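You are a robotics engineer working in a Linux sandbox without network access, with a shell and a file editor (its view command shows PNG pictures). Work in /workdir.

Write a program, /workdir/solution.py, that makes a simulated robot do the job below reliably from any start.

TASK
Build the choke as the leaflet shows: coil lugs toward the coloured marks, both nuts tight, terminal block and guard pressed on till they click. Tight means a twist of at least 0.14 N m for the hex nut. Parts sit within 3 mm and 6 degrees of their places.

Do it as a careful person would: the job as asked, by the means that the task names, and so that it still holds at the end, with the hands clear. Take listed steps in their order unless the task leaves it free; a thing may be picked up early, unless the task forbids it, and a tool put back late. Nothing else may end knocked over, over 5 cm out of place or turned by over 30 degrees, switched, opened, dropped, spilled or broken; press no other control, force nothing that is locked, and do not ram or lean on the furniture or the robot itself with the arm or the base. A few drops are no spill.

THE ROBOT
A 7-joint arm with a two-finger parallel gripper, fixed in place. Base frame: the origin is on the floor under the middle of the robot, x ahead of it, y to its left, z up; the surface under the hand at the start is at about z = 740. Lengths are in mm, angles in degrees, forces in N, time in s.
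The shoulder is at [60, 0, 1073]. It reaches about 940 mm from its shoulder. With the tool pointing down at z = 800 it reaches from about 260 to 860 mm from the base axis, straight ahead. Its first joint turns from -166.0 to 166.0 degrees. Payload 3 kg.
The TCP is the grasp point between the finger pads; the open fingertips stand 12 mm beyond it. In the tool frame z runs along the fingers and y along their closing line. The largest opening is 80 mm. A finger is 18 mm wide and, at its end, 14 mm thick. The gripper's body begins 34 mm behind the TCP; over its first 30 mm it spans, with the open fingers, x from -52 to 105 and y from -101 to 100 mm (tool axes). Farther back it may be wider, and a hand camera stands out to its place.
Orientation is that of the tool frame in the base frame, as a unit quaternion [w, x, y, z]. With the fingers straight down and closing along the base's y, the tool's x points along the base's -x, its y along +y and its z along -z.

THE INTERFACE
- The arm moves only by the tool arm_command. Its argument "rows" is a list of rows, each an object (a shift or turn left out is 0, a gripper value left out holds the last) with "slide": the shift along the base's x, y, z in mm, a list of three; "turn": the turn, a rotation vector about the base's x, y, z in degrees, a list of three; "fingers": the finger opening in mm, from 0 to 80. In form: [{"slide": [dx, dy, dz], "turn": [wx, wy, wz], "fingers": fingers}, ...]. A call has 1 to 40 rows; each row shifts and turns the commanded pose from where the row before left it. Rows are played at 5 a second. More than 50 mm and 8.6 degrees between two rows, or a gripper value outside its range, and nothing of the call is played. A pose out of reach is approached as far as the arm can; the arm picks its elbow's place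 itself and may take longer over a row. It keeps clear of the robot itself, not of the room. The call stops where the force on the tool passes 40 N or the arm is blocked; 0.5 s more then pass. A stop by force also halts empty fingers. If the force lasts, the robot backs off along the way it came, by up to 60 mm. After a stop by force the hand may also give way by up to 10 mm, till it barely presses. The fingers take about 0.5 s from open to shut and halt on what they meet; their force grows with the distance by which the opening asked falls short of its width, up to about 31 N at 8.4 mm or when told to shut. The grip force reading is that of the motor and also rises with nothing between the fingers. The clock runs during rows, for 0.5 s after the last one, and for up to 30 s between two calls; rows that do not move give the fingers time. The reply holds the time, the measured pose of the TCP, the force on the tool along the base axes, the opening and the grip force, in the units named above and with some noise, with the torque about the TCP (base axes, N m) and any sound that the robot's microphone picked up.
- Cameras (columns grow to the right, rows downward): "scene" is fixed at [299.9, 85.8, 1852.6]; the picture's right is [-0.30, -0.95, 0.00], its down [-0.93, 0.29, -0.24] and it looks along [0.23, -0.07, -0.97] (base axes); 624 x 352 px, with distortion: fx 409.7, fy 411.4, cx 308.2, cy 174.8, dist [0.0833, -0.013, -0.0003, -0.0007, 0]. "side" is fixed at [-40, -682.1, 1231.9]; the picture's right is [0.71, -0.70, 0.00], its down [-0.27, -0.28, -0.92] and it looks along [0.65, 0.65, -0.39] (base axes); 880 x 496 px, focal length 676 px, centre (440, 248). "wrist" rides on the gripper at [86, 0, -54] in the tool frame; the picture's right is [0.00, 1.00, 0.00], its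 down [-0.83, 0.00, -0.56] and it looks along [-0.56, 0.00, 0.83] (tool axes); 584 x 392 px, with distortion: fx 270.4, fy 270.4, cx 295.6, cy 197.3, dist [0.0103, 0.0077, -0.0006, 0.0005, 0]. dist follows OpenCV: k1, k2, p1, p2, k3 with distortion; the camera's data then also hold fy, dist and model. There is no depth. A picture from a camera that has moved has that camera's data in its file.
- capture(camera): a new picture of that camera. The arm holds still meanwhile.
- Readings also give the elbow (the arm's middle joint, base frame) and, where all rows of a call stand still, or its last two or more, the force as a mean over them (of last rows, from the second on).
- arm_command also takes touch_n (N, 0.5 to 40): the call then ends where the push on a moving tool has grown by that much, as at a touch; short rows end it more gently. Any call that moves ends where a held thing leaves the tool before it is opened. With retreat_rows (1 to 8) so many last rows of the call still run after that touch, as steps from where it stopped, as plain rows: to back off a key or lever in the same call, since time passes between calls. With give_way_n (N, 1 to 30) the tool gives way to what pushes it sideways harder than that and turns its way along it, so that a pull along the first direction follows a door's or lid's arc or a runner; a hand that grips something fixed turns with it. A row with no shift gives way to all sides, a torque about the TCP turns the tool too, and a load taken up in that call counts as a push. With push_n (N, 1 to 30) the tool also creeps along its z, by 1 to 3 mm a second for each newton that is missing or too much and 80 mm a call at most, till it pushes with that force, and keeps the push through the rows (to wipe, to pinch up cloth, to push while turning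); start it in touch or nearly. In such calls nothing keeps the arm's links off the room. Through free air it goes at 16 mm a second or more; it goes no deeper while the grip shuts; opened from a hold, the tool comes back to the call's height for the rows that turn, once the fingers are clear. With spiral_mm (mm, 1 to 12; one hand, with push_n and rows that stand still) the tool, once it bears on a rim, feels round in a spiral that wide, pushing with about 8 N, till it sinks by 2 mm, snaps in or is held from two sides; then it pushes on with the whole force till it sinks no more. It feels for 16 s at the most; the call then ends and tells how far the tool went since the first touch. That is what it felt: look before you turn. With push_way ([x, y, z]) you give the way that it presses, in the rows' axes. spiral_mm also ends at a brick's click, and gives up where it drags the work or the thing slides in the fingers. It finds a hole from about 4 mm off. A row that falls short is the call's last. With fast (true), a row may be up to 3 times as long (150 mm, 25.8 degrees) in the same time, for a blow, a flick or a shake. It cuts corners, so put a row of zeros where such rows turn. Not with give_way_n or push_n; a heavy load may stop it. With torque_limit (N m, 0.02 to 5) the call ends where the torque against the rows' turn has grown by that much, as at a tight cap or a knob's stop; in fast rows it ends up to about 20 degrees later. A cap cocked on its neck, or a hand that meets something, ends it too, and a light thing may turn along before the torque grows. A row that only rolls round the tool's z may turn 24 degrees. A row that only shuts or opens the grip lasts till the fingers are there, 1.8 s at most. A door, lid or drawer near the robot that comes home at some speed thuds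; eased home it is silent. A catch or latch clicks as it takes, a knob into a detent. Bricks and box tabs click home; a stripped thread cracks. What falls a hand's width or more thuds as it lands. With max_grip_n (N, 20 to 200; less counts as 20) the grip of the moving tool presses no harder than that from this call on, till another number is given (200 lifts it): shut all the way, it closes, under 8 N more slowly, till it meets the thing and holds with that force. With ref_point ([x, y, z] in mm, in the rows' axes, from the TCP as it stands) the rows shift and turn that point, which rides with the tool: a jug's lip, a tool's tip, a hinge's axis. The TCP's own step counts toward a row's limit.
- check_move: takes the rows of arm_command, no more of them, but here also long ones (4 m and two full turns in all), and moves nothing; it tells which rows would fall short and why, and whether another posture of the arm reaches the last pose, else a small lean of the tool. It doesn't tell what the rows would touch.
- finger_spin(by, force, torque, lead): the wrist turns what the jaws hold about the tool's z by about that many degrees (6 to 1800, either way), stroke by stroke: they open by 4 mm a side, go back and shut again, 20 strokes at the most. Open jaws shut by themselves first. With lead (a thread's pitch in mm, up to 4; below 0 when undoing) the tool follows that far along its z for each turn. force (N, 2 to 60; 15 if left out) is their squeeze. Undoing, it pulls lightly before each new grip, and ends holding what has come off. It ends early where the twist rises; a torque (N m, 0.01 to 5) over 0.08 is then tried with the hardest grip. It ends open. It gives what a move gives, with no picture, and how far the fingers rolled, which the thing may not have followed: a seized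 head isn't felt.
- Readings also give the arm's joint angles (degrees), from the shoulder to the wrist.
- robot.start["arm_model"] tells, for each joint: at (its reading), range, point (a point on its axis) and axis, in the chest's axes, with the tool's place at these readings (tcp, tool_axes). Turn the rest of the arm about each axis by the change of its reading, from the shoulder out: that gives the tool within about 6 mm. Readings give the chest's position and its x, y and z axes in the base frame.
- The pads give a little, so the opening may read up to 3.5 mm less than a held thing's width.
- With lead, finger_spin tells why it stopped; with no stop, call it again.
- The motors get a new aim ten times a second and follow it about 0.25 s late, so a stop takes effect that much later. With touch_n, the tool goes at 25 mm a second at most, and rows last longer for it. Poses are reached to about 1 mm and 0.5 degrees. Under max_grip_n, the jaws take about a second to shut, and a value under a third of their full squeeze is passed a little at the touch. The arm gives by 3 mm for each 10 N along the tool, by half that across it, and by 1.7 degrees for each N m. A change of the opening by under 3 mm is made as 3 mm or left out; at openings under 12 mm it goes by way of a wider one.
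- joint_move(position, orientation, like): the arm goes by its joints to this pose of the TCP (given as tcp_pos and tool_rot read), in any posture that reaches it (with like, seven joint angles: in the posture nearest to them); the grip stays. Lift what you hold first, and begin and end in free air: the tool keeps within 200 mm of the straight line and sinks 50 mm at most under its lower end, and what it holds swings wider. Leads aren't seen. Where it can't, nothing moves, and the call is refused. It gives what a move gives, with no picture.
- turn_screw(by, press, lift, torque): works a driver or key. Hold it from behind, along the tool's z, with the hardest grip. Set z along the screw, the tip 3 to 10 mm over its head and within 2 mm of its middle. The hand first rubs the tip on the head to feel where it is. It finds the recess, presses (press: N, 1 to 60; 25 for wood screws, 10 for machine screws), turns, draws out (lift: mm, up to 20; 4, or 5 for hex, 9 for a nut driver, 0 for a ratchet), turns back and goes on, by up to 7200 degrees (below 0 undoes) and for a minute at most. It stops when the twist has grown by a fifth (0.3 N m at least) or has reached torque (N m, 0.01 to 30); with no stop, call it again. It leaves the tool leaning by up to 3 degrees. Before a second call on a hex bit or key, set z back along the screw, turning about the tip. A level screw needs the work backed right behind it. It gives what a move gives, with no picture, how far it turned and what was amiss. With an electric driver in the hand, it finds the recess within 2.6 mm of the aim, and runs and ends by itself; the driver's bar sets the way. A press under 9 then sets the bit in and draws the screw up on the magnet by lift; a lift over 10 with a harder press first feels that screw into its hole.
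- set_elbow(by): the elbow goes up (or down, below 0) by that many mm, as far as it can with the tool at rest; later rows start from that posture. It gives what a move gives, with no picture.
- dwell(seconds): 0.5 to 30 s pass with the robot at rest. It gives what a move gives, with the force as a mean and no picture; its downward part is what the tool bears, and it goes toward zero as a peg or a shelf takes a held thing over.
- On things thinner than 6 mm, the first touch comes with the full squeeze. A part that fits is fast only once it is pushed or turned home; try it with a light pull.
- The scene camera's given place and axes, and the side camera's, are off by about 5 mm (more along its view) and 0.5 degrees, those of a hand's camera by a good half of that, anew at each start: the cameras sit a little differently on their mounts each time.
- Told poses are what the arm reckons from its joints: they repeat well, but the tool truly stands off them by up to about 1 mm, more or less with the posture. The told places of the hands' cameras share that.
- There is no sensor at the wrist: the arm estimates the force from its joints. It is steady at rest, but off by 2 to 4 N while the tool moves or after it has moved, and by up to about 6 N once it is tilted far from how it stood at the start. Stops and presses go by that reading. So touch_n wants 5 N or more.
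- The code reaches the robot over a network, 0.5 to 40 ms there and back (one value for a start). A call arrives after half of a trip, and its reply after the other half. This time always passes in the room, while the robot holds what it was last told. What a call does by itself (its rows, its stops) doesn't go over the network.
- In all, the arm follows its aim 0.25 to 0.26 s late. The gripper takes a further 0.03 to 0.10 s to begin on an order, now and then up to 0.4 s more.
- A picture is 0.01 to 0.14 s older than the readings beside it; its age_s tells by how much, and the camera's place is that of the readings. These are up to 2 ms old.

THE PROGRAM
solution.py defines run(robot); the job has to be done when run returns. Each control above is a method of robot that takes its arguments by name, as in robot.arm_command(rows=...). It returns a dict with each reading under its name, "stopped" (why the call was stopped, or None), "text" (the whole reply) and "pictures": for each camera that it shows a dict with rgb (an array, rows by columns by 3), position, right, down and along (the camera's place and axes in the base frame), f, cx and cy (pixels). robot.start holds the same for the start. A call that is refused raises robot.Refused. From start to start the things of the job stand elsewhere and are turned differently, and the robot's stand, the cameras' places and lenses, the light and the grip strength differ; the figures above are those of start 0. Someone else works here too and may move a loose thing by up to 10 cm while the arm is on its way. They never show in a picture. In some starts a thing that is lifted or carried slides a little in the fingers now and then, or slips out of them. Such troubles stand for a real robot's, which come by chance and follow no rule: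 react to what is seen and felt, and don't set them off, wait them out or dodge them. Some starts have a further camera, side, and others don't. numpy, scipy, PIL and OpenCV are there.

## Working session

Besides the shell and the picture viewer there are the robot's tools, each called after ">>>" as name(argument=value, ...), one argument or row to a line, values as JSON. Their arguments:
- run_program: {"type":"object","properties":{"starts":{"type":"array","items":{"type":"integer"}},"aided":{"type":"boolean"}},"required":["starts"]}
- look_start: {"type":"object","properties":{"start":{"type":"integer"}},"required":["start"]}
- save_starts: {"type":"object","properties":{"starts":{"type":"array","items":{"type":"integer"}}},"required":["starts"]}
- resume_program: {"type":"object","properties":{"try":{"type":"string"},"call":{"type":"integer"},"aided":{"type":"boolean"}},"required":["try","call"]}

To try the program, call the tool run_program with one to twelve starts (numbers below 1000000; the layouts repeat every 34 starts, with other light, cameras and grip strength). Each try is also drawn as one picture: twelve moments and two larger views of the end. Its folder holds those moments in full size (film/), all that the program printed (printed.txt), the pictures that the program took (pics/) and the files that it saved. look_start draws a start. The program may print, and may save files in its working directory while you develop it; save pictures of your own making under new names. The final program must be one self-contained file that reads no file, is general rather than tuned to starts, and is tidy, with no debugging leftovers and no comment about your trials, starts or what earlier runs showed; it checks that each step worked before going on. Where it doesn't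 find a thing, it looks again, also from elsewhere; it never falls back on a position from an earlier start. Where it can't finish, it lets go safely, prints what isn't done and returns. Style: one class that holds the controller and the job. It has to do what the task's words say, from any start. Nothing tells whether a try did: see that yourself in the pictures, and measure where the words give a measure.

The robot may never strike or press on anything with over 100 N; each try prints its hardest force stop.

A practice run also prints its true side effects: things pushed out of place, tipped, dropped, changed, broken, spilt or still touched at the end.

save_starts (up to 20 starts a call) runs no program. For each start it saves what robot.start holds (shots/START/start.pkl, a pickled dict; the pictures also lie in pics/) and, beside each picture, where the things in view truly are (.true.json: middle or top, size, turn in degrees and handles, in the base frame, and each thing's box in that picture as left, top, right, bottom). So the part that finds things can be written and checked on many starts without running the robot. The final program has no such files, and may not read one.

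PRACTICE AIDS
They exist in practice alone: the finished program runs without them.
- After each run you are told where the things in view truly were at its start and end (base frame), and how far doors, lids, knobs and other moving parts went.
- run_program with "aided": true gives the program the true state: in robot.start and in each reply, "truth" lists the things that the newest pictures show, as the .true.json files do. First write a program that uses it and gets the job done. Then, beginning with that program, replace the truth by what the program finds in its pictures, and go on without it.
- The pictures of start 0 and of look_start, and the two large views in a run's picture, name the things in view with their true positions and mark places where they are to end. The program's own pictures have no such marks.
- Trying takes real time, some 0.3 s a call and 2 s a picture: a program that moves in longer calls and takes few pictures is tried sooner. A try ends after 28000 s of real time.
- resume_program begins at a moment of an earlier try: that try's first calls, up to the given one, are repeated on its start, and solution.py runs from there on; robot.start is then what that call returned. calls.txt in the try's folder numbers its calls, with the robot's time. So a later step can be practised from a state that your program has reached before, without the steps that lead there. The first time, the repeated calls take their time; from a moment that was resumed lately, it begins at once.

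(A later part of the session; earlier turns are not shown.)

>>> run_program(
  starts=[52,53,54,55,57,58,59,60,61,62,63,64],
)

```text
start 52: the program ran to its end; ended at 1347 s after 750 calls; force stops 0; side effects: none; picture: runs/026_start52/film.png
truly, at the start (base frame, mm): choke core middle [494.0, 441.0, 808.0], turned -89.0 degrees; insulating collar middle [245.0, 619.0, 752.0], turned -176.0 degrees; insulating collar middle [64.0, 667.0, 749.0], turned 130.0 degrees; choke coil middle [203.0, 697.0, 771.0], turned -52.0 degrees; insulating collar middle [340.0, 647.0, 749.0], turned 128.0 degrees; insulating collar middle [-30.0, 606.0, 749.0], turned -83.0 degrees; choke coil middle [140.0, 762.0, 763.0], turned 35.0 degrees; insulating collar middle [225.0, 454.0, 752.0], turned 97.0 degrees; insulating collar middle [339.0, 518.0, 751.0], turned 44.0 degrees; choke coil middle [329.0, 792.0, 763.0], turned 138.0 degrees; iron yoke middle [724.0, 159.0, 759.0], turned -42.0 degrees; clamp bar middle [601.0, 139.0, 755.0], turned 135.0 degrees; hex nut middle [414.0, 304.0, 746.0], turned 36.0 degrees; hex nut middle [471.0, 168.0, 754.0], turned 115.0 degrees; terminal block middle [342.0, 279.0, 752.0], turned 179.0 degrees; terminal guard middle [682.0, -25.0, 752.0], turned -114.0 degrees
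truly, at the end (base frame, mm): choke core middle [493.0, 441.0, 808.0], turned -89.0 degrees; insulating collar middle [493.0, 503.0, 826.0], turned -89.0 degrees; insulating collar middle [494.0, 441.0, 826.0], turned 91.0 degrees; choke coil middle [489.0, 503.0, 799.0], turned -89.0 degrees; insulating collar middle [493.0, 441.0, 772.0], turned 91.0 degrees; insulating collar middle [495.0, 379.0, 826.0], turned -89.0 degrees; choke coil middle [489.0, 441.0, 799.0], turned -89.0 degrees; insulating collar middle [495.0, 379.0, 772.0], turned 92.0 degrees; insulating collar middle [493.0, 503.0, 772.0], turned 92.0 degrees; choke coil middle [490.0, 379.0, 799.0], turned -89.0 degrees; iron yoke middle [494.0, 442.0, 842.0], turned -89.0 degrees; clamp bar middle [494.0, 442.0, 860.0], turned 91.0 degrees; hex nut middle [492.0, 546.0, 867.0], turned 49.0 degrees; hex nut middle [495.0, 336.0, 867.0], turned 13.0 degrees; terminal block middle [494.0, 442.0, 873.0], turned -89.0 degrees; terminal guard middle [494.0, 442.0, 882.0], turned -89.0 degrees
green coil: the coil slipped out of the fingers
upper collar at the red mark: the fingers missed the collar
iron yoke: the yoke slipped out of the fingers
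clamp bar: the bar slipped out of the fingers
terminal block: the block slipped out of the fingers
terminal block: the block slipped out of the fingers
The choke is built.

start 53: the program ran to its end; ended at 1018 s after 623 calls; force stops 0; side effects: none; picture: runs/026_start53/film.png
truly, at the start (base frame, mm): choke core middle [530.0, -12.0, 808.0], turned -171.0 degrees; insulating collar middle [452.0, 339.0, 752.0], turned -139.0 degrees; insulating collar middle [457.0, 507.0, 751.0], turned -73.0 degrees; choke coil middle [632.0, 227.0, 768.0], turned -77.0 degrees; insulating collar middle [303.0, 362.0, 751.0], turned -107.0 degrees; insulating collar middle [353.0, 139.0, 744.0], turned 88.0 degrees; choke coil middle [601.0, 461.0, 771.0], turned -155.0 degrees; insulating collar middle [663.0, 355.0, 744.0], turned 150.0 degrees; insulating collar middle [315.0, 556.0, 744.0], turned -136.0 degrees; choke coil middle [442.0, 223.0, 770.0], turned 135.0 degrees; iron yoke middle [529.0, -220.0, 759.0], turned -89.0 degrees; clamp bar middle [576.0, -267.0, 755.0], turned -95.0 degrees; hex nut middle [390.0, -145.0, 754.0], turned -119.0 degrees; hex nut middle [479.0, -382.0, 754.0], turned 100.0 degrees; terminal block middle [453.0, -186.0, 760.0], turned -95.0 degrees; terminal guard middle [452.0, -309.0, 755.0], turned 107.0 degrees
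truly, at the end (base frame, mm): choke core middle [529.0, -12.0, 808.0], turned -171.0 degrees; insulating collar middle [529.0, -12.0, 772.0], turned 9.0 degrees; insulating collar middle [529.0, -12.0, 826.0], turned 8.0 degrees; choke coil middle [590.0, 2.0, 799.0], turned -171.0 degrees; insulating collar middle [590.0, -2.0, 826.0], turned -172.0 degrees; insulating collar middle [591.0, -2.0, 772.0], turned -170.0 degrees; choke coil middle [529.0, -7.0, 799.0], turned -171.0 degrees; insulating collar middle [468.0, -21.0, 772.0], turned 10.0 degrees; insulating collar middle [469.0, -21.0, 826.0], turned -171.0 degrees; choke coil middle [467.0, -17.0, 799.0], turned -171.0 degrees; iron yoke middle [529.0, -12.0, 842.0], turned 9.0 degrees; clamp bar middle [530.0, -12.0, 860.0], turned 8.0 degrees; hex nut middle [426.0, -28.0, 867.0], turned 115.0 degrees; hex nut middle [633.0, 4.0, 867.0], turned 26.0 degrees; terminal block middle [530.0, -12.0, 873.0], turned 9.0 degrees; terminal guard middle [530.0, -12.0, 882.0], turned -172.0 degrees
lower collar at the red mark: the collar slipped out of the fingers
terminal guard: the guard slipped out of the fingers
The choke is built.

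start 54: the program ran to its end; ended at 1747 s after 587 calls; force stops 4, the hardest at 48 N; side effects: none; picture: runs/026_start54/film.png
truly, at the start (base frame, mm): choke core middle [389.0, -298.0, 808.0], turned -136.0 degrees; insulating collar middle [753.0, -284.0, 744.0], turned -39.0 degrees; insulating collar middle [655.0, 140.0, 744.0], turned 148.0 degrees; choke coil middle [406.0, -59.0, 771.0], turned 120.0 degrees; insulating collar middle [667.0, 31.0, 751.0], turned -81.0 degrees; insulating collar middle [534.0, -357.0, 744.0], turned -120.0 degrees; choke coil middle [349.0, -153.0, 763.0], turned 40.0 degrees; insulating collar middle [296.0, -240.0, 744.0], turned -81.0 degrees; insulating collar middle [625.0, -145.0, 752.0], turned 150.0 degrees; choke coil middle [489.0, -106.0, 771.0], turned 166.0 degrees; iron yoke middle [240.0, -495.0, 759.0], turned -135.0 degrees; clamp bar middle [132.0, -575.0, 755.0], turned -58.0 degrees; hex nut middle [71.0, -636.0, 746.0], turned -140.0 degrees; hex nut middle [486.0, -447.0, 746.0], turned -56.0 degrees; terminal block middle [209.0, -264.0, 752.0], turned 127.0 degrees; terminal guard middle [140.0, -451.0, 755.0], turned 141.0 degrees
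truly, at the end (base frame, mm): choke core middle [389.0, -298.0, 808.0], turned -136.0 degrees; insulating collar middle [753.0, -284.0, 744.0], turned -39.0 degrees; insulating collar middle [655.0, 140.0, 744.0], turned 148.0 degrees; choke coil middle [397.0, -60.0, 771.0], turned 59.0 degrees; insulating collar middle [666.0, 31.0, 751.0], turned -81.0 degrees; insulating collar middle [388.0, -298.0, 772.0], turned 44.0 degrees; choke coil middle [348.0, -153.0, 763.0], turned 40.0 degrees; insulating collar middle [434.0, -255.0, 771.0], turned -136.0 degrees; insulating collar middle [343.0, -340.0, 771.0], turned 43.0 degrees; choke coil middle [490.0, -106.0, 771.0], turned 164.0 degrees; iron yoke middle [240.0, -495.0, 759.0], turned -135.0 degrees; clamp bar middle [132.0, -575.0, 755.0], turned -58.0 degrees; hex nut middle [71.0, -636.0, 746.0], turned -140.0 degrees; hex nut middle [486.0, -447.0, 746.0], turned -56.0 degrees; terminal block middle [209.0, -264.0, 752.0], turned 127.0 degrees; terminal guard middle [140.0, -451.0, 755.0], turned 141.0 degrees
yellow coil: the coil slipped out of the fingers
yellow coil: the fingers missed the coil
yellow coil: the arm was stopped on its way
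yellow coil: the arm was stopped on its way
yellow coil: the arm was stopped on its way
yellow coil: no coil could be taken
yellow coil: the fingers missed the coil
yellow coil: no coil could be taken
Not done: yellow coil, green coil, red coil, upper collar at the yellow mark, upper collar at the green mark, upper collar at the red mark, iron yoke, clamp bar, nut at the yellow end, nut at the red end, terminal block, terminal guard

start 55: the program ran to its end; ended at 1239 s after 709 calls; force stops 0; side effects: none; picture: runs/026_start55/film.png
truly, at the start (base frame, mm): choke core middle [487.0, -64.0, 808.0], turned -96.0 degrees; insulating collar middle [389.0, 365.0, 749.0], turned 0.0 degrees; insulating collar middle [686.0, 264.0, 744.0], turned 166.0 degrees; choke coil middle [475.0, 306.0, 771.0], turned -136.0 degrees; insulating collar middle [306.0, 184.0, 751.0], turned -14.0 degrees; insulating collar middle [569.0, 173.0, 752.0], turned -171.0 degrees; choke coil middle [344.0, 277.0, 771.0], turned -108.0 degrees; insulating collar middle [372.0, 43.0, 744.0], turned -27.0 degrees; insulating collar middle [548.0, 417.0, 744.0], turned -23.0 degrees; choke coil middle [629.0, 22.0, 763.0], turned -144.0 degrees; iron yoke middle [327.0, -231.0, 751.0], turned 23.0 degrees; clamp bar middle [438.0, -386.0, 755.0], turned -82.0 degrees; hex nut middle [761.0, -348.0, 746.0], turned 31.0 degrees; hex nut middle [616.0, -133.0, 746.0], turned -144.0 degrees; terminal block middle [336.0, -111.0, 752.0], turned 176.0 degrees; terminal guard middle [642.0, -352.0, 752.0], turned 172.0 degrees
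truly, at the end (base frame, mm): choke core middle [486.0, -64.0, 808.0], turned -96.0 degrees; insulating collar middle [493.0, -3.0, 826.0], turned -96.0 degrees; insulating collar middle [479.0, -125.0, 772.0], turned 84.0 degrees; choke coil middle [489.0, -2.0, 799.0], turned -96.0 degrees; insulating collar middle [487.0, -64.0, 772.0], turned 83.0 degrees; insulating collar middle [493.0, -3.0, 772.0], turned 85.0 degrees; choke coil middle [482.0, -64.0, 799.0], turned -96.0 degrees; insulating collar middle [480.0, -126.0, 826.0], turned -96.0 degrees; insulating collar middle [486.0, -65.0, 826.0], turned 84.0 degrees; choke coil middle [475.0, -125.0, 799.0], turned -96.0 degrees; iron yoke middle [486.0, -65.0, 842.0], turned 84.0 degrees; clamp bar middle [487.0, -64.0, 860.0], turned 84.0 degrees; hex nut middle [475.0, -169.0, 867.0], turned -172.0 degrees; hex nut middle [497.0, 40.0, 867.0], turned -20.0 degrees; terminal block middle [487.0, -64.0, 873.0], turned 84.0 degrees; terminal guard middle [487.0, -64.0, 882.0], turned -96.0 degrees
lower collar at the green mark: the arm was stopped on its way
green coil: the coil slipped out of the fingers
green coil: the coil slipped out of the fingers
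red coil: the coil slipped out of the fingers
iron yoke: the yoke slipped out of the fingers
iron yoke: the block slipped out of the fingers
The choke is built.

start 57: the program ran to its end; ended at 1232 s after 734 calls; force stops 2, the hardest at 60 N; side effects: none; picture: runs/026_start57/film.png
truly, at the start (base frame, mm): choke core middle [389.0, -372.0, 808.0], turned -136.0 degrees; insulating collar middle [517.0, -180.0, 752.0], turned -69.0 degrees; insulating collar middle [674.0, -329.0, 744.0], turned -26.0 degrees; choke coil middle [666.0, -88.0, 771.0], turned 22.0 degrees; insulating collar middle [533.0, -463.0, 744.0], turned -54.0 degrees; insulating collar middle [490.0, 19.0, 748.0], turned 112.0 degrees; choke coil middle [693.0, -182.0, 771.0], turned 133.0 degrees; insulating collar middle [593.0, -122.0, 752.0], turned -147.0 degrees; insulating collar middle [720.0, -12.0, 744.0], turned 40.0 degrees; choke coil middle [434.0, -51.0, 768.0], turned -44.0 degrees; iron yoke middle [354.0, -647.0, 751.0], turned 48.0 degrees; clamp bar middle [167.0, -595.0, 755.0], turned -5.0 degrees; hex nut middle [232.0, -246.0, 746.0], turned -29.0 degrees; hex nut middle [206.0, -332.0, 746.0], turned -86.0 degrees; terminal block middle [429.0, -474.0, 752.0], turned -143.0 degrees; terminal guard middle [337.0, -256.0, 747.0], turned -83.0 degrees
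truly, at the end (base frame, mm): choke core middle [388.0, -372.0, 808.0], turned -136.0 degrees; insulating collar middle [389.0, -372.0, 772.0], turned 44.0 degrees; insulating collar middle [344.0, -415.0, 772.0], turned -136.0 degrees; choke coil middle [430.0, -325.0, 799.0], turned -136.0 degrees; insulating collar middle [433.0, -329.0, 772.0], turned 43.0 degrees; insulating collar middle [388.0, -372.0, 826.0], turned -136.0 degrees; choke coil middle [386.0, -369.0, 799.0], turned -136.0 degrees; insulating collar middle [434.0, -329.0, 826.0], turned 44.0 degrees; insulating collar middle [344.0, -414.0, 826.0], turned 44.0 degrees; choke coil middle [341.0, -411.0, 799.0], turned -136.0 degrees; iron yoke middle [388.0, -372.0, 842.0], turned 44.0 degrees; clamp bar middle [389.0, -372.0, 860.0], turned 44.0 degrees; hex nut middle [313.0, -444.0, 867.0], turned -151.0 degrees; hex nut middle [464.0, -299.0, 867.0], turned -118.0 degrees; terminal block middle [389.0, -372.0, 873.0], turned 44.0 degrees; terminal guard middle [389.0, -372.0, 882.0], turned 44.0 degrees
iron yoke: the yoke slipped out of the fingers
terminal block: the block slipped out of the fingers
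The choke is built.

start 58: the program ran to its end; ended at 712 s after 314 calls; force stops 0; side effects: none; picture: runs/026_start58/film.png
truly, at the start (base frame, mm): choke core middle [449.0, 286.0, 808.0], turned -46.0 degrees; insulating collar middle [37.0, 540.0, 744.0], turned 145.0 degrees; insulating collar middle [297.0, 433.0, 752.0], turned -116.0 degrees; choke coil middle [93.0, 603.0, 763.0], turned -55.0 degrees; insulating collar middle [184.0, 637.0, 749.0], turned -23.0 degrees; insulating collar middle [137.0, 354.0, 749.0], turned -134.0 degrees; choke coil middle [477.0, 484.0, 767.0], turned 32.0 degrees; insulating collar middle [529.0, 388.0, 744.0], turned 32.0 degrees; insulating collar middle [285.0, 676.0, 749.0], turned 70.0 degrees; choke coil middle [226.0, 481.0, 771.0], turned 70.0 degrees; iron yoke middle [811.0, 37.0, 759.0], turned -145.0 degrees; clamp bar middle [787.0, -115.0, 753.0], turned 69.0 degrees; hex nut middle [825.0, 260.0, 746.0], turned 136.0 degrees; hex nut middle [663.0, -12.0, 754.0], turned -124.0 degrees; terminal block middle [665.0, 240.0, 757.0], turned 98.0 degrees; terminal guard middle [457.0, 108.0, 747.0], turned 51.0 degrees
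truly, at the end (base frame, mm): choke core middle [449.0, 286.0, 808.0], turned -46.0 degrees; insulating collar middle [37.0, 540.0, 744.0], turned 145.0 degrees; insulating collar middle [297.0, 433.0, 752.0], turned -116.0 degrees; choke coil middle [403.0, 328.0, 799.0], turned -46.0 degrees; insulating collar middle [492.0, 242.0, 771.0], turned -46.0 degrees; insulating collar middle [405.0, 330.0, 772.0], turned -45.0 degrees; choke coil middle [247.0, 232.0, 764.0], turned -149.0 degrees; insulating collar middle [529.0, 388.0, 744.0], turned 32.0 degrees; insulating collar middle [449.0, 287.0, 772.0], turned -46.0 degrees; choke coil middle [226.0, 481.0, 771.0], turned 70.0 degrees; iron yoke middle [811.0, 37.0, 759.0], turned -145.0 degrees; clamp bar middle [787.0, -115.0, 753.0], turned 69.0 degrees; hex nut middle [825.0, 260.0, 746.0], turned 136.0 degrees; hex nut middle [663.0, -12.0, 754.0], turned -124.0 degrees; terminal block middle [665.0, 240.0, 757.0], turned 98.0 degrees; terminal guard middle [457.0, 108.0, 747.0], turned 51.0 degrees
green coil: the coil slipped out of the fingers
green coil: the coil slipped out of the fingers
green coil: the coil slipped out of the fingers
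green coil: the coil slipped out of the fingers
green coil: the arm was stopped on its way
green coil: the arm was stopped on its way
green coil: the arm was stopped on its way
green coil: the arm was stopped on its way
Not done: green coil, red coil, upper collar at the yellow mark, upper collar at the green mark, upper collar at the red mark, iron yoke, clamp bar, nut at the yellow end, nut at the red end, terminal block, terminal guard

start 59: the program ran to its end; ended at 1352 s after 809 calls; force stops 0; side effects: none; picture: runs/026_start59/film.png
truly, at the start (base frame, mm): choke core middle [420.0, 394.0, 808.0], turned -135.0 degrees; insulating collar middle [196.0, 370.0, 751.0], turned -32.0 degrees; insulating collar middle [-51.0, 597.0, 744.0], turned 109.0 degrees; choke coil middle [74.0, 712.0, 763.0], turned 128.0 degrees; insulating collar middle [195.0, 793.0, 744.0], turned -15.0 degrees; insulating collar middle [195.0, 507.0, 752.0], turned 176.0 degrees; choke coil middle [362.0, 492.0, 768.0], turned -158.0 degrees; insulating collar middle [-1.0, 477.0, 744.0], turned 34.0 degrees; insulating collar middle [272.0, 452.0, 752.0], turned -86.0 degrees; choke coil middle [588.0, 401.0, 763.0], turned -134.0 degrees; iron yoke middle [459.0, 145.0, 759.0], turned -36.0 degrees; clamp bar middle [775.0, 104.0, 747.0], turned 48.0 degrees; hex nut middle [534.0, 77.0, 754.0], turned 54.0 degrees; hex nut middle [557.0, 129.0, 754.0], turned -79.0 degrees; terminal block middle [656.0, 284.0, 757.0], turned 136.0 degrees; terminal guard middle [270.0, 260.0, 747.0], turned 95.0 degrees
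truly, at the end (base frame, mm): choke core middle [420.0, 394.0, 808.0], turned -135.0 degrees; insulating collar middle [420.0, 394.0, 772.0], turned -135.0 degrees; insulating collar middle [420.0, 394.0, 826.0], turned -135.0 degrees; choke coil middle [461.0, 441.0, 799.0], turned -135.0 degrees; insulating collar middle [376.0, 350.0, 826.0], turned 45.0 degrees; insulating collar middle [376.0, 351.0, 772.0], turned 45.0 degrees; choke coil middle [417.0, 398.0, 799.0], turned -135.0 degrees; insulating collar middle [464.0, 437.0, 826.0], turned -135.0 degrees; insulating collar middle [464.0, 437.0, 772.0], turned 45.0 degrees; choke coil middle [373.0, 353.0, 799.0], turned -135.0 degrees; iron yoke middle [420.0, 394.0, 842.0], turned -135.0 degrees; clamp bar middle [420.0, 394.0, 860.0], turned -135.0 degrees; hex nut middle [345.0, 320.0, 867.0], turned 146.0 degrees; hex nut middle [495.0, 468.0, 867.0], turned -123.0 degrees; terminal block middle [420.0, 394.0, 873.0], turned -135.0 degrees; terminal guard middle [420.0, 394.0, 882.0], turned -135.0 degrees
upper collar at the green mark: the collar slipped out of the fingers
upper collar at the green mark: the collar slipped out of the fingers
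iron yoke: the yoke slipped out of the fingers
clamp bar: the fingers met something beside the bar
clamp bar: the fingers met something beside the bar
clamp bar: the fingers met something beside the bar
clamp bar: the bar slipped out of the fingers
nut at the yellow end: the nut slipped out of the fingers
The choke is built.

start 60: the program ran to its end; ended at 1083 s after 686 calls; force stops 0; side effects: none; picture: runs/026_start60/film.png
truly, at the start (base frame, mm): choke core middle [594.0, 27.0, 808.0], turned -82.0 degrees; insulating collar middle [453.0, 102.0, 744.0], turned -133.0 degrees; insulating collar middle [539.0, 467.0, 752.0], turned 59.0 degrees; choke coil middle [769.0, 460.0, 768.0], turned -124.0 degrees; insulating collar middle [439.0, 331.0, 752.0], turned -63.0 degrees; insulating collar middle [828.0, 331.0, 744.0], turned -158.0 degrees; choke coil middle [429.0, 475.0, 768.0], turned 13.0 degrees; insulating collar middle [558.0, 279.0, 752.0], turned -146.0 degrees; insulating collar middle [652.0, 491.0, 750.0], turned -73.0 degrees; choke coil middle [687.0, 258.0, 771.0], turned -152.0 degrees; iron yoke middle [529.0, -247.0, 759.0], turned -92.0 degrees; clamp bar middle [687.0, -285.0, 755.0], turned -69.0 degrees; hex nut middle [604.0, -419.0, 754.0], turned 46.0 degrees; hex nut middle [857.0, -302.0, 746.0], turned -17.0 degrees; terminal block middle [592.0, -254.0, 760.0], turned 77.0 degrees; terminal guard middle [453.0, -17.0, 747.0], turned -62.0 degrees
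truly, at the end (base frame, mm): choke core middle [593.0, 27.0, 808.0], turned -82.0 degrees; insulating collar middle [585.0, 88.0, 772.0], turned 97.0 degrees; insulating collar middle [585.0, 88.0, 826.0], turned -82.0 degrees; choke coil middle [580.0, 87.0, 799.0], turned -82.0 degrees; insulating collar middle [602.0, -34.0, 772.0], turned -82.0 degrees; insulating collar middle [603.0, -35.0, 826.0], turned -82.0 degrees; choke coil middle [589.0, 26.0, 799.0], turned -82.0 degrees; insulating collar middle [593.0, 27.0, 772.0], turned 98.0 degrees; insulating collar middle [594.0, 27.0, 826.0], turned 98.0 degrees; choke coil middle [598.0, -35.0, 799.0], turned -82.0 degrees; iron yoke middle [594.0, 27.0, 842.0], turned 98.0 degrees; clamp bar middle [594.0, 26.0, 860.0], turned 98.0 degrees; hex nut middle [579.0, 131.0, 867.0], turned 112.0 degrees; hex nut middle [608.0, -77.0, 867.0], turned -100.0 degrees; terminal block middle [594.0, 26.0, 873.0], turned -82.0 degrees; terminal guard middle [594.0, 26.0, 882.0], turned 98.0 degrees
yellow coil: the coil caught on its way down
upper collar at the red mark: the fingers met something beside the collar
clamp bar: the bar slipped out of the fingers
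The choke is built.

start 61: the program ran to its end; ended at 1408 s after 807 calls; force stops 0; side effects: none; picture: runs/026_start61/film.png
truly, at the start (base frame, mm): choke core middle [428.0, 341.0, 808.0], turned -129.0 degrees; insulating collar middle [17.0, 510.0, 752.0], turned 52.0 degrees; insulating collar middle [-12.0, 707.0, 750.0], turned 76.0 degrees; choke coil middle [101.0, 805.0, 768.0], turned -80.0 degrees; insulating collar middle [230.0, 385.0, 744.0], turned 163.0 degrees; insulating collar middle [62.0, 660.0, 752.0], turned -121.0 degrees; choke coil middle [273.0, 508.0, 763.0], turned 137.0 degrees; insulating collar middle [159.0, 331.0, 744.0], turned -64.0 degrees; insulating collar middle [182.0, 698.0, 752.0], turned -37.0 degrees; choke coil middle [350.0, 561.0, 763.0], turned 106.0 degrees; iron yoke middle [569.0, 219.0, 759.0], turned -46.0 degrees; clamp bar middle [687.0, 50.0, 753.0], turned 29.0 degrees; hex nut middle [768.0, 401.0, 746.0], turned -26.0 degrees; hex nut middle [499.0, 77.0, 754.0], turned 115.0 degrees; terminal block middle [356.0, 446.0, 752.0], turned -115.0 degrees; terminal guard middle [478.0, 182.0, 755.0], turned -117.0 degrees
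truly, at the end (base frame, mm): choke core middle [428.0, 341.0, 808.0], turned -129.0 degrees; insulating collar middle [390.0, 293.0, 772.0], turned 52.0 degrees; insulating collar middle [390.0, 293.0, 826.0], turned 51.0 degrees; choke coil middle [463.0, 392.0, 799.0], turned -129.0 degrees; insulating collar middle [428.0, 340.0, 826.0], turned 51.0 degrees; insulating collar middle [467.0, 389.0, 826.0], turned 51.0 degrees; choke coil middle [425.0, 344.0, 799.0], turned -130.0 degrees; insulating collar middle [467.0, 389.0, 772.0], turned 51.0 degrees; insulating collar middle [428.0, 341.0, 772.0], turned -129.0 degrees; choke coil middle [386.0, 295.0, 799.0], turned -129.0 degrees; iron yoke middle [428.0, 341.0, 842.0], turned 51.0 degrees; clamp bar middle [429.0, 341.0, 860.0], turned -129.0 degrees; hex nut middle [362.0, 259.0, 867.0], turned 157.0 degrees; hex nut middle [494.0, 423.0, 867.0], turned 129.0 degrees; terminal block middle [429.0, 341.0, 873.0], turned 50.0 degrees; terminal guard middle [429.0, 341.0, 882.0], turned 50.0 degrees
lower collar at the yellow mark: the fingers missed the collar
yellow coil: the fingers met something beside the coil
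yellow coil: the coil slipped out of the fingers
yellow coil: the coil slipped out of the fingers
yellow coil: the coil slipped out of the fingers
nut at the red end: the nut slipped out of the fingers
terminal block: the block slipped out of the fingers
The choke is built.

start 62: the program ran to its end; ended at 1290 s after 745 calls; force stops 0; side effects: none; picture: runs/026_start62/film.png
truly, at the start (base frame, mm): choke core middle [548.0, 163.0, 808.0], turned -90.0 degrees; insulating collar middle [399.0, 596.0, 750.0], turned -168.0 degrees; insulating collar middle [507.0, 497.0, 752.0], turned -176.0 degrees; choke coil middle [710.0, 442.0, 763.0], turned 158.0 degrees; insulating collar middle [606.0, 414.0, 752.0], turned -86.0 degrees; insulating collar middle [615.0, 638.0, 744.0], turned 101.0 degrees; choke coil middle [438.0, 284.0, 767.0], turned -71.0 degrees; insulating collar middle [405.0, 365.0, 752.0], turned -91.0 degrees; insulating collar middle [711.0, 175.0, 744.0], turned -1.0 degrees; choke coil middle [615.0, 337.0, 771.0], turned -75.0 degrees; iron yoke middle [407.0, 120.0, 751.0], turned 85.0 degrees; clamp bar middle [681.0, 18.0, 752.0], turned -74.0 degrees; hex nut middle [690.0, -180.0, 746.0], turned -6.0 degrees; hex nut middle [586.0, -297.0, 746.0], turned 161.0 degrees; terminal block middle [528.0, -142.0, 760.0], turned 136.0 degrees; terminal guard middle [442.0, -55.0, 755.0], turned -90.0 degrees
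truly, at the end (base frame, mm): choke core middle [548.0, 164.0, 808.0], turned -90.0 degrees; insulating collar middle [548.0, 164.0, 826.0], turned -90.0 degrees; insulating collar middle [548.0, 226.0, 826.0], turned -90.0 degrees; choke coil middle [543.0, 226.0, 799.0], turned -90.0 degrees; insulating collar middle [547.0, 101.0, 772.0], turned -90.0 degrees; insulating collar middle [548.0, 102.0, 826.0], turned -90.0 degrees; choke coil middle [544.0, 164.0, 799.0], turned -90.0 degrees; insulating collar middle [547.0, 164.0, 772.0], turned 91.0 degrees; insulating collar middle [548.0, 225.0, 772.0], turned -90.0 degrees; choke coil middle [543.0, 102.0, 799.0], turned -90.0 degrees; iron yoke middle [548.0, 164.0, 842.0], turned -90.0 degrees; clamp bar middle [548.0, 164.0, 860.0], turned -90.0 degrees; hex nut middle [548.0, 59.0, 867.0], turned -114.0 degrees; hex nut middle [548.0, 269.0, 867.0], turned 108.0 degrees; terminal block middle [612.0, 194.0, 756.0], turned 86.0 degrees; terminal guard middle [442.0, -55.0, 755.0], turned -90.0 degrees
lower collar at the green mark: the collar slipped out of the fingers
yellow coil: the coil slipped out of the fingers
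clamp bar: the bar slipped out of the fingers
terminal block: the block slipped out of the fingers
terminal block: the block lies so that the hand cannot take it
terminal block: the block lies so that the hand cannot take it
terminal block: the block lies so that the hand cannot take it
terminal block: the block lies so that the hand cannot take it
terminal block: the block lies so that the hand cannot take it
terminal block: the block lies so that the hand cannot take it
terminal block: the block lies so that the hand cannot take it
Not done: terminal block, terminal guard

start 63: the program ran to its end; ended at 701 s after 306 calls; force stops 0; side effects: none; picture: runs/026_start63/film.png
truly, at the start (base frame, mm): choke core middle [521.0, 80.0, 808.0], turned -91.0 degrees; insulating collar middle [365.0, 167.0, 744.0], turned 147.0 degrees; insulating collar middle [650.0, 284.0, 752.0], turned -133.0 degrees; choke coil middle [644.0, 478.0, 771.0], turned 20.0 degrees; insulating collar middle [401.0, -3.0, 744.0], turned -119.0 degrees; insulating collar middle [647.0, 557.0, 744.0], turned 84.0 degrees; choke coil middle [378.0, 519.0, 767.0], turned 176.0 degrees; insulating collar middle [487.0, 324.0, 752.0], turned -148.0 degrees; insulating collar middle [633.0, 165.0, 744.0], turned 78.0 degrees; choke coil middle [615.0, 371.0, 771.0], turned -5.0 degrees; iron yoke middle [522.0, -409.0, 752.0], turned 11.0 degrees; clamp bar middle [684.0, -263.0, 755.0], turned -156.0 degrees; hex nut middle [467.0, -189.0, 754.0], turned -63.0 degrees; hex nut middle [339.0, -65.0, 746.0], turned 115.0 degrees; terminal block middle [663.0, 65.0, 752.0], turned 74.0 degrees; terminal guard middle [481.0, -278.0, 755.0], turned -172.0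 degrees
truly, at the end (base frame, mm): choke core middle [521.0, 80.0, 808.0], turned -91.0 degrees; insulating collar middle [521.0, 17.0, 771.0], turned -91.0 degrees; insulating collar middle [650.0, 284.0, 752.0], turned -134.0 degrees; choke coil middle [517.0, 142.0, 799.0], turned -91.0 degrees; insulating collar middle [521.0, 80.0, 772.0], turned 90.0 degrees; insulating collar middle [647.0, 557.0, 744.0], turned 84.0 degrees; choke coil middle [517.0, 80.0, 799.0], turned -91.0 degrees; insulating collar middle [487.0, 324.0, 752.0], turned -148.0 degrees; insulating collar middle [522.0, 141.0, 772.0], turned -91.0 degrees; choke coil middle [626.0, 175.0, 763.0], turned -25.0 degrees; iron yoke middle [522.0, -409.0, 752.0], turned 11.0 degrees; clamp bar middle [684.0, -263.0, 755.0], turned -156.0 degrees; hex nut middle [467.0, -189.0, 754.0], turned -63.0 degrees; hex nut middle [339.0, -65.0, 746.0], turned 115.0 degrees; terminal block middle [663.0, 65.0, 752.0], turned 74.0 degrees; terminal guard middle [481.0, -278.0, 755.0], turned -172.0 degrees
lower collar at the yellow mark: the collar slipped out of the fingers
red coil: the coil slipped out of the fingers
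red coil: the coil slipped out of the fingers
red coil: the fingers missed the coil
red coil: the fingers missed the coil
red coil: the fingers missed the coil
red coil: something has been moved
red coil: the fingers missed the coil
red coil: the fingers missed the coil
Not done: red coil, upper collar at the yellow mark, upper collar at the green mark, upper collar at the red mark, iron yoke, clamp bar, nut at the yellow end, nut at the red end, terminal block, terminal guard

start 64: the program ran to its end; ended at 1706 s after 889 calls; force stops 0; side effects: none; picture: runs/026_start64/film.png
truly, at the start (base frame, mm): choke core middle [448.0, 324.0, 808.0], turned -44.0 degrees; insulating collar middle [37.0, 568.0, 751.0], turned -149.0 degrees; insulating collar middle [354.0, 559.0, 752.0], turned 28.0 degrees; choke coil middle [166.0, 765.0, 768.0], turned 156.0 degrees; insulating collar middle [155.0, 604.0, 752.0], turned 105.0 degrees; insulating collar middle [279.0, 604.0, 752.0], turned -122.0 degrees; choke coil middle [471.0, 477.0, 763.0], turned 55.0 degrees; insulating collar middle [220.0, 562.0, 752.0], turned 65.0 degrees; insulating collar middle [279.0, 245.0, 744.0], turned -123.0 degrees; choke coil middle [399.0, 200.0, 763.0], turned -121.0 degrees; iron yoke middle [701.0, -120.0, 751.0], turned 6.0 degrees; clamp bar middle [791.0, 168.0, 755.0], turned -34.0 degrees; hex nut middle [445.0, 58.0, 746.0], turned 44.0 degrees; hex nut middle [526.0, 362.0, 746.0], turned 141.0 degrees; terminal block middle [613.0, 127.0, 760.0], turned -54.0 degrees; terminal guard middle [639.0, 181.0, 755.0], turned -57.0 degrees
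truly, at the end (base frame, mm): choke core middle [448.0, 324.0, 808.0], turned -44.0 degrees; insulating collar middle [493.0, 281.0, 826.0], turned -43.0 degrees; insulating collar middle [448.0, 325.0, 772.0], turned -44.0 degrees; choke coil middle [399.0, 363.0, 799.0], turned -44.0 degrees; insulating collar middle [402.0, 366.0, 826.0], turned -43.0 degrees; insulating collar middle [493.0, 282.0, 772.0], turned -44.0 degrees; choke coil middle [445.0, 321.0, 799.0], turned -44.0 degrees; insulating collar middle [448.0, 324.0, 826.0], turned -44.0 degrees; insulating collar middle [403.0, 367.0, 772.0], turned 136.0 degrees; choke coil middle [490.0, 278.0, 799.0], turned -44.0 degrees; iron yoke middle [448.0, 324.0, 842.0], turned -44.0 degrees; clamp bar middle [448.0, 325.0, 860.0], turned 136.0 degrees; hex nut middle [524.0, 252.0, 866.0], turned 0.0 degrees; hex nut middle [372.0, 396.0, 867.0], turned -91.0 degrees; terminal block middle [614.0, 152.0, 764.0], turned -47.0 degrees; terminal guard middle [449.0, 452.0, 747.0], turned -10.0 degrees
red coil: the coil slipped out of the fingers
red coil: the arm was stopped on its way
red coil: the coil slipped out of the fingers
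upper collar at the green mark: the collar slipped out of the fingers
upper collar at the red mark: the fingers met something beside the collar
terminal block: the block slipped out of the fingers
terminal block: the guard slipped out of the fingers
terminal block: the block lies so that the hand cannot take it
terminal block: the block lies so that the hand cannot take it
terminal block: the block lies so that the hand cannot take it
terminal block: the block lies so that the hand cannot take it
terminal block: the block lies so that the hand cannot take it
terminal block: the block lies so that the hand cannot take it
Not done: terminal block, terminal guard
```

```bash
cd /workdir && ls && cat n.sh && ls runs | tail -30 && wc -l src/*.py
```

```text
M0.npy
M1.npy
__pycache__
cal0.pkl
dev.py
devsol.py
dry.py
ed.py
f2.py
f3.py
f4.py
f_control_old.py
final.py
fitdims.py
geo.py
keep.py
log0.pkl
log1.pkl
mk.py
mkworld.py
n.sh
ph.py
pics
plot.py
r2
rp.py
runs
sf.py
shots
show.py
sol.py
solution.py
src
src_020
src_022
src_024
st.py
start0
surv.py
sv.py
t1.py
t2.py
t3.py
t4.py
tr.py
v
why.py
x.py
y.py
#!/bin/bash
# n.sh RUN_START regex [after] [max]
d=$(ls -d /workdir/runs/*_start$1|tail -1); grep -E -A${3:-0} ${B:+-B$B} "${2:-.}" $d/notes.txt | grep -v '^--' | head -${4:-60} | sed -E 's/ cpu[0-9]+//; s/ +/ /g' | cut -c1-${W:-170}
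023_start6
023_start66
024_start36
024_start37
024_start38
024_start39
024_start41
024_start42
024_start43
024_start44
024_start47
024_start49
024_start50
024_start51
025_start13
025_start22
025_start3
025_start47
026_start52
026_start53
026_start54
026_start55
026_start57
026_start58
026_start59
026_start60
026_start61
026_start62
026_start63
026_start64
   217 src/a_geometry.py
   199 src/b_parts.py
   146 src/c_vision.py
   209 src/d_search.py
    72 src/e_arm.py
  1266 src/f_control.py
  2109 total
```

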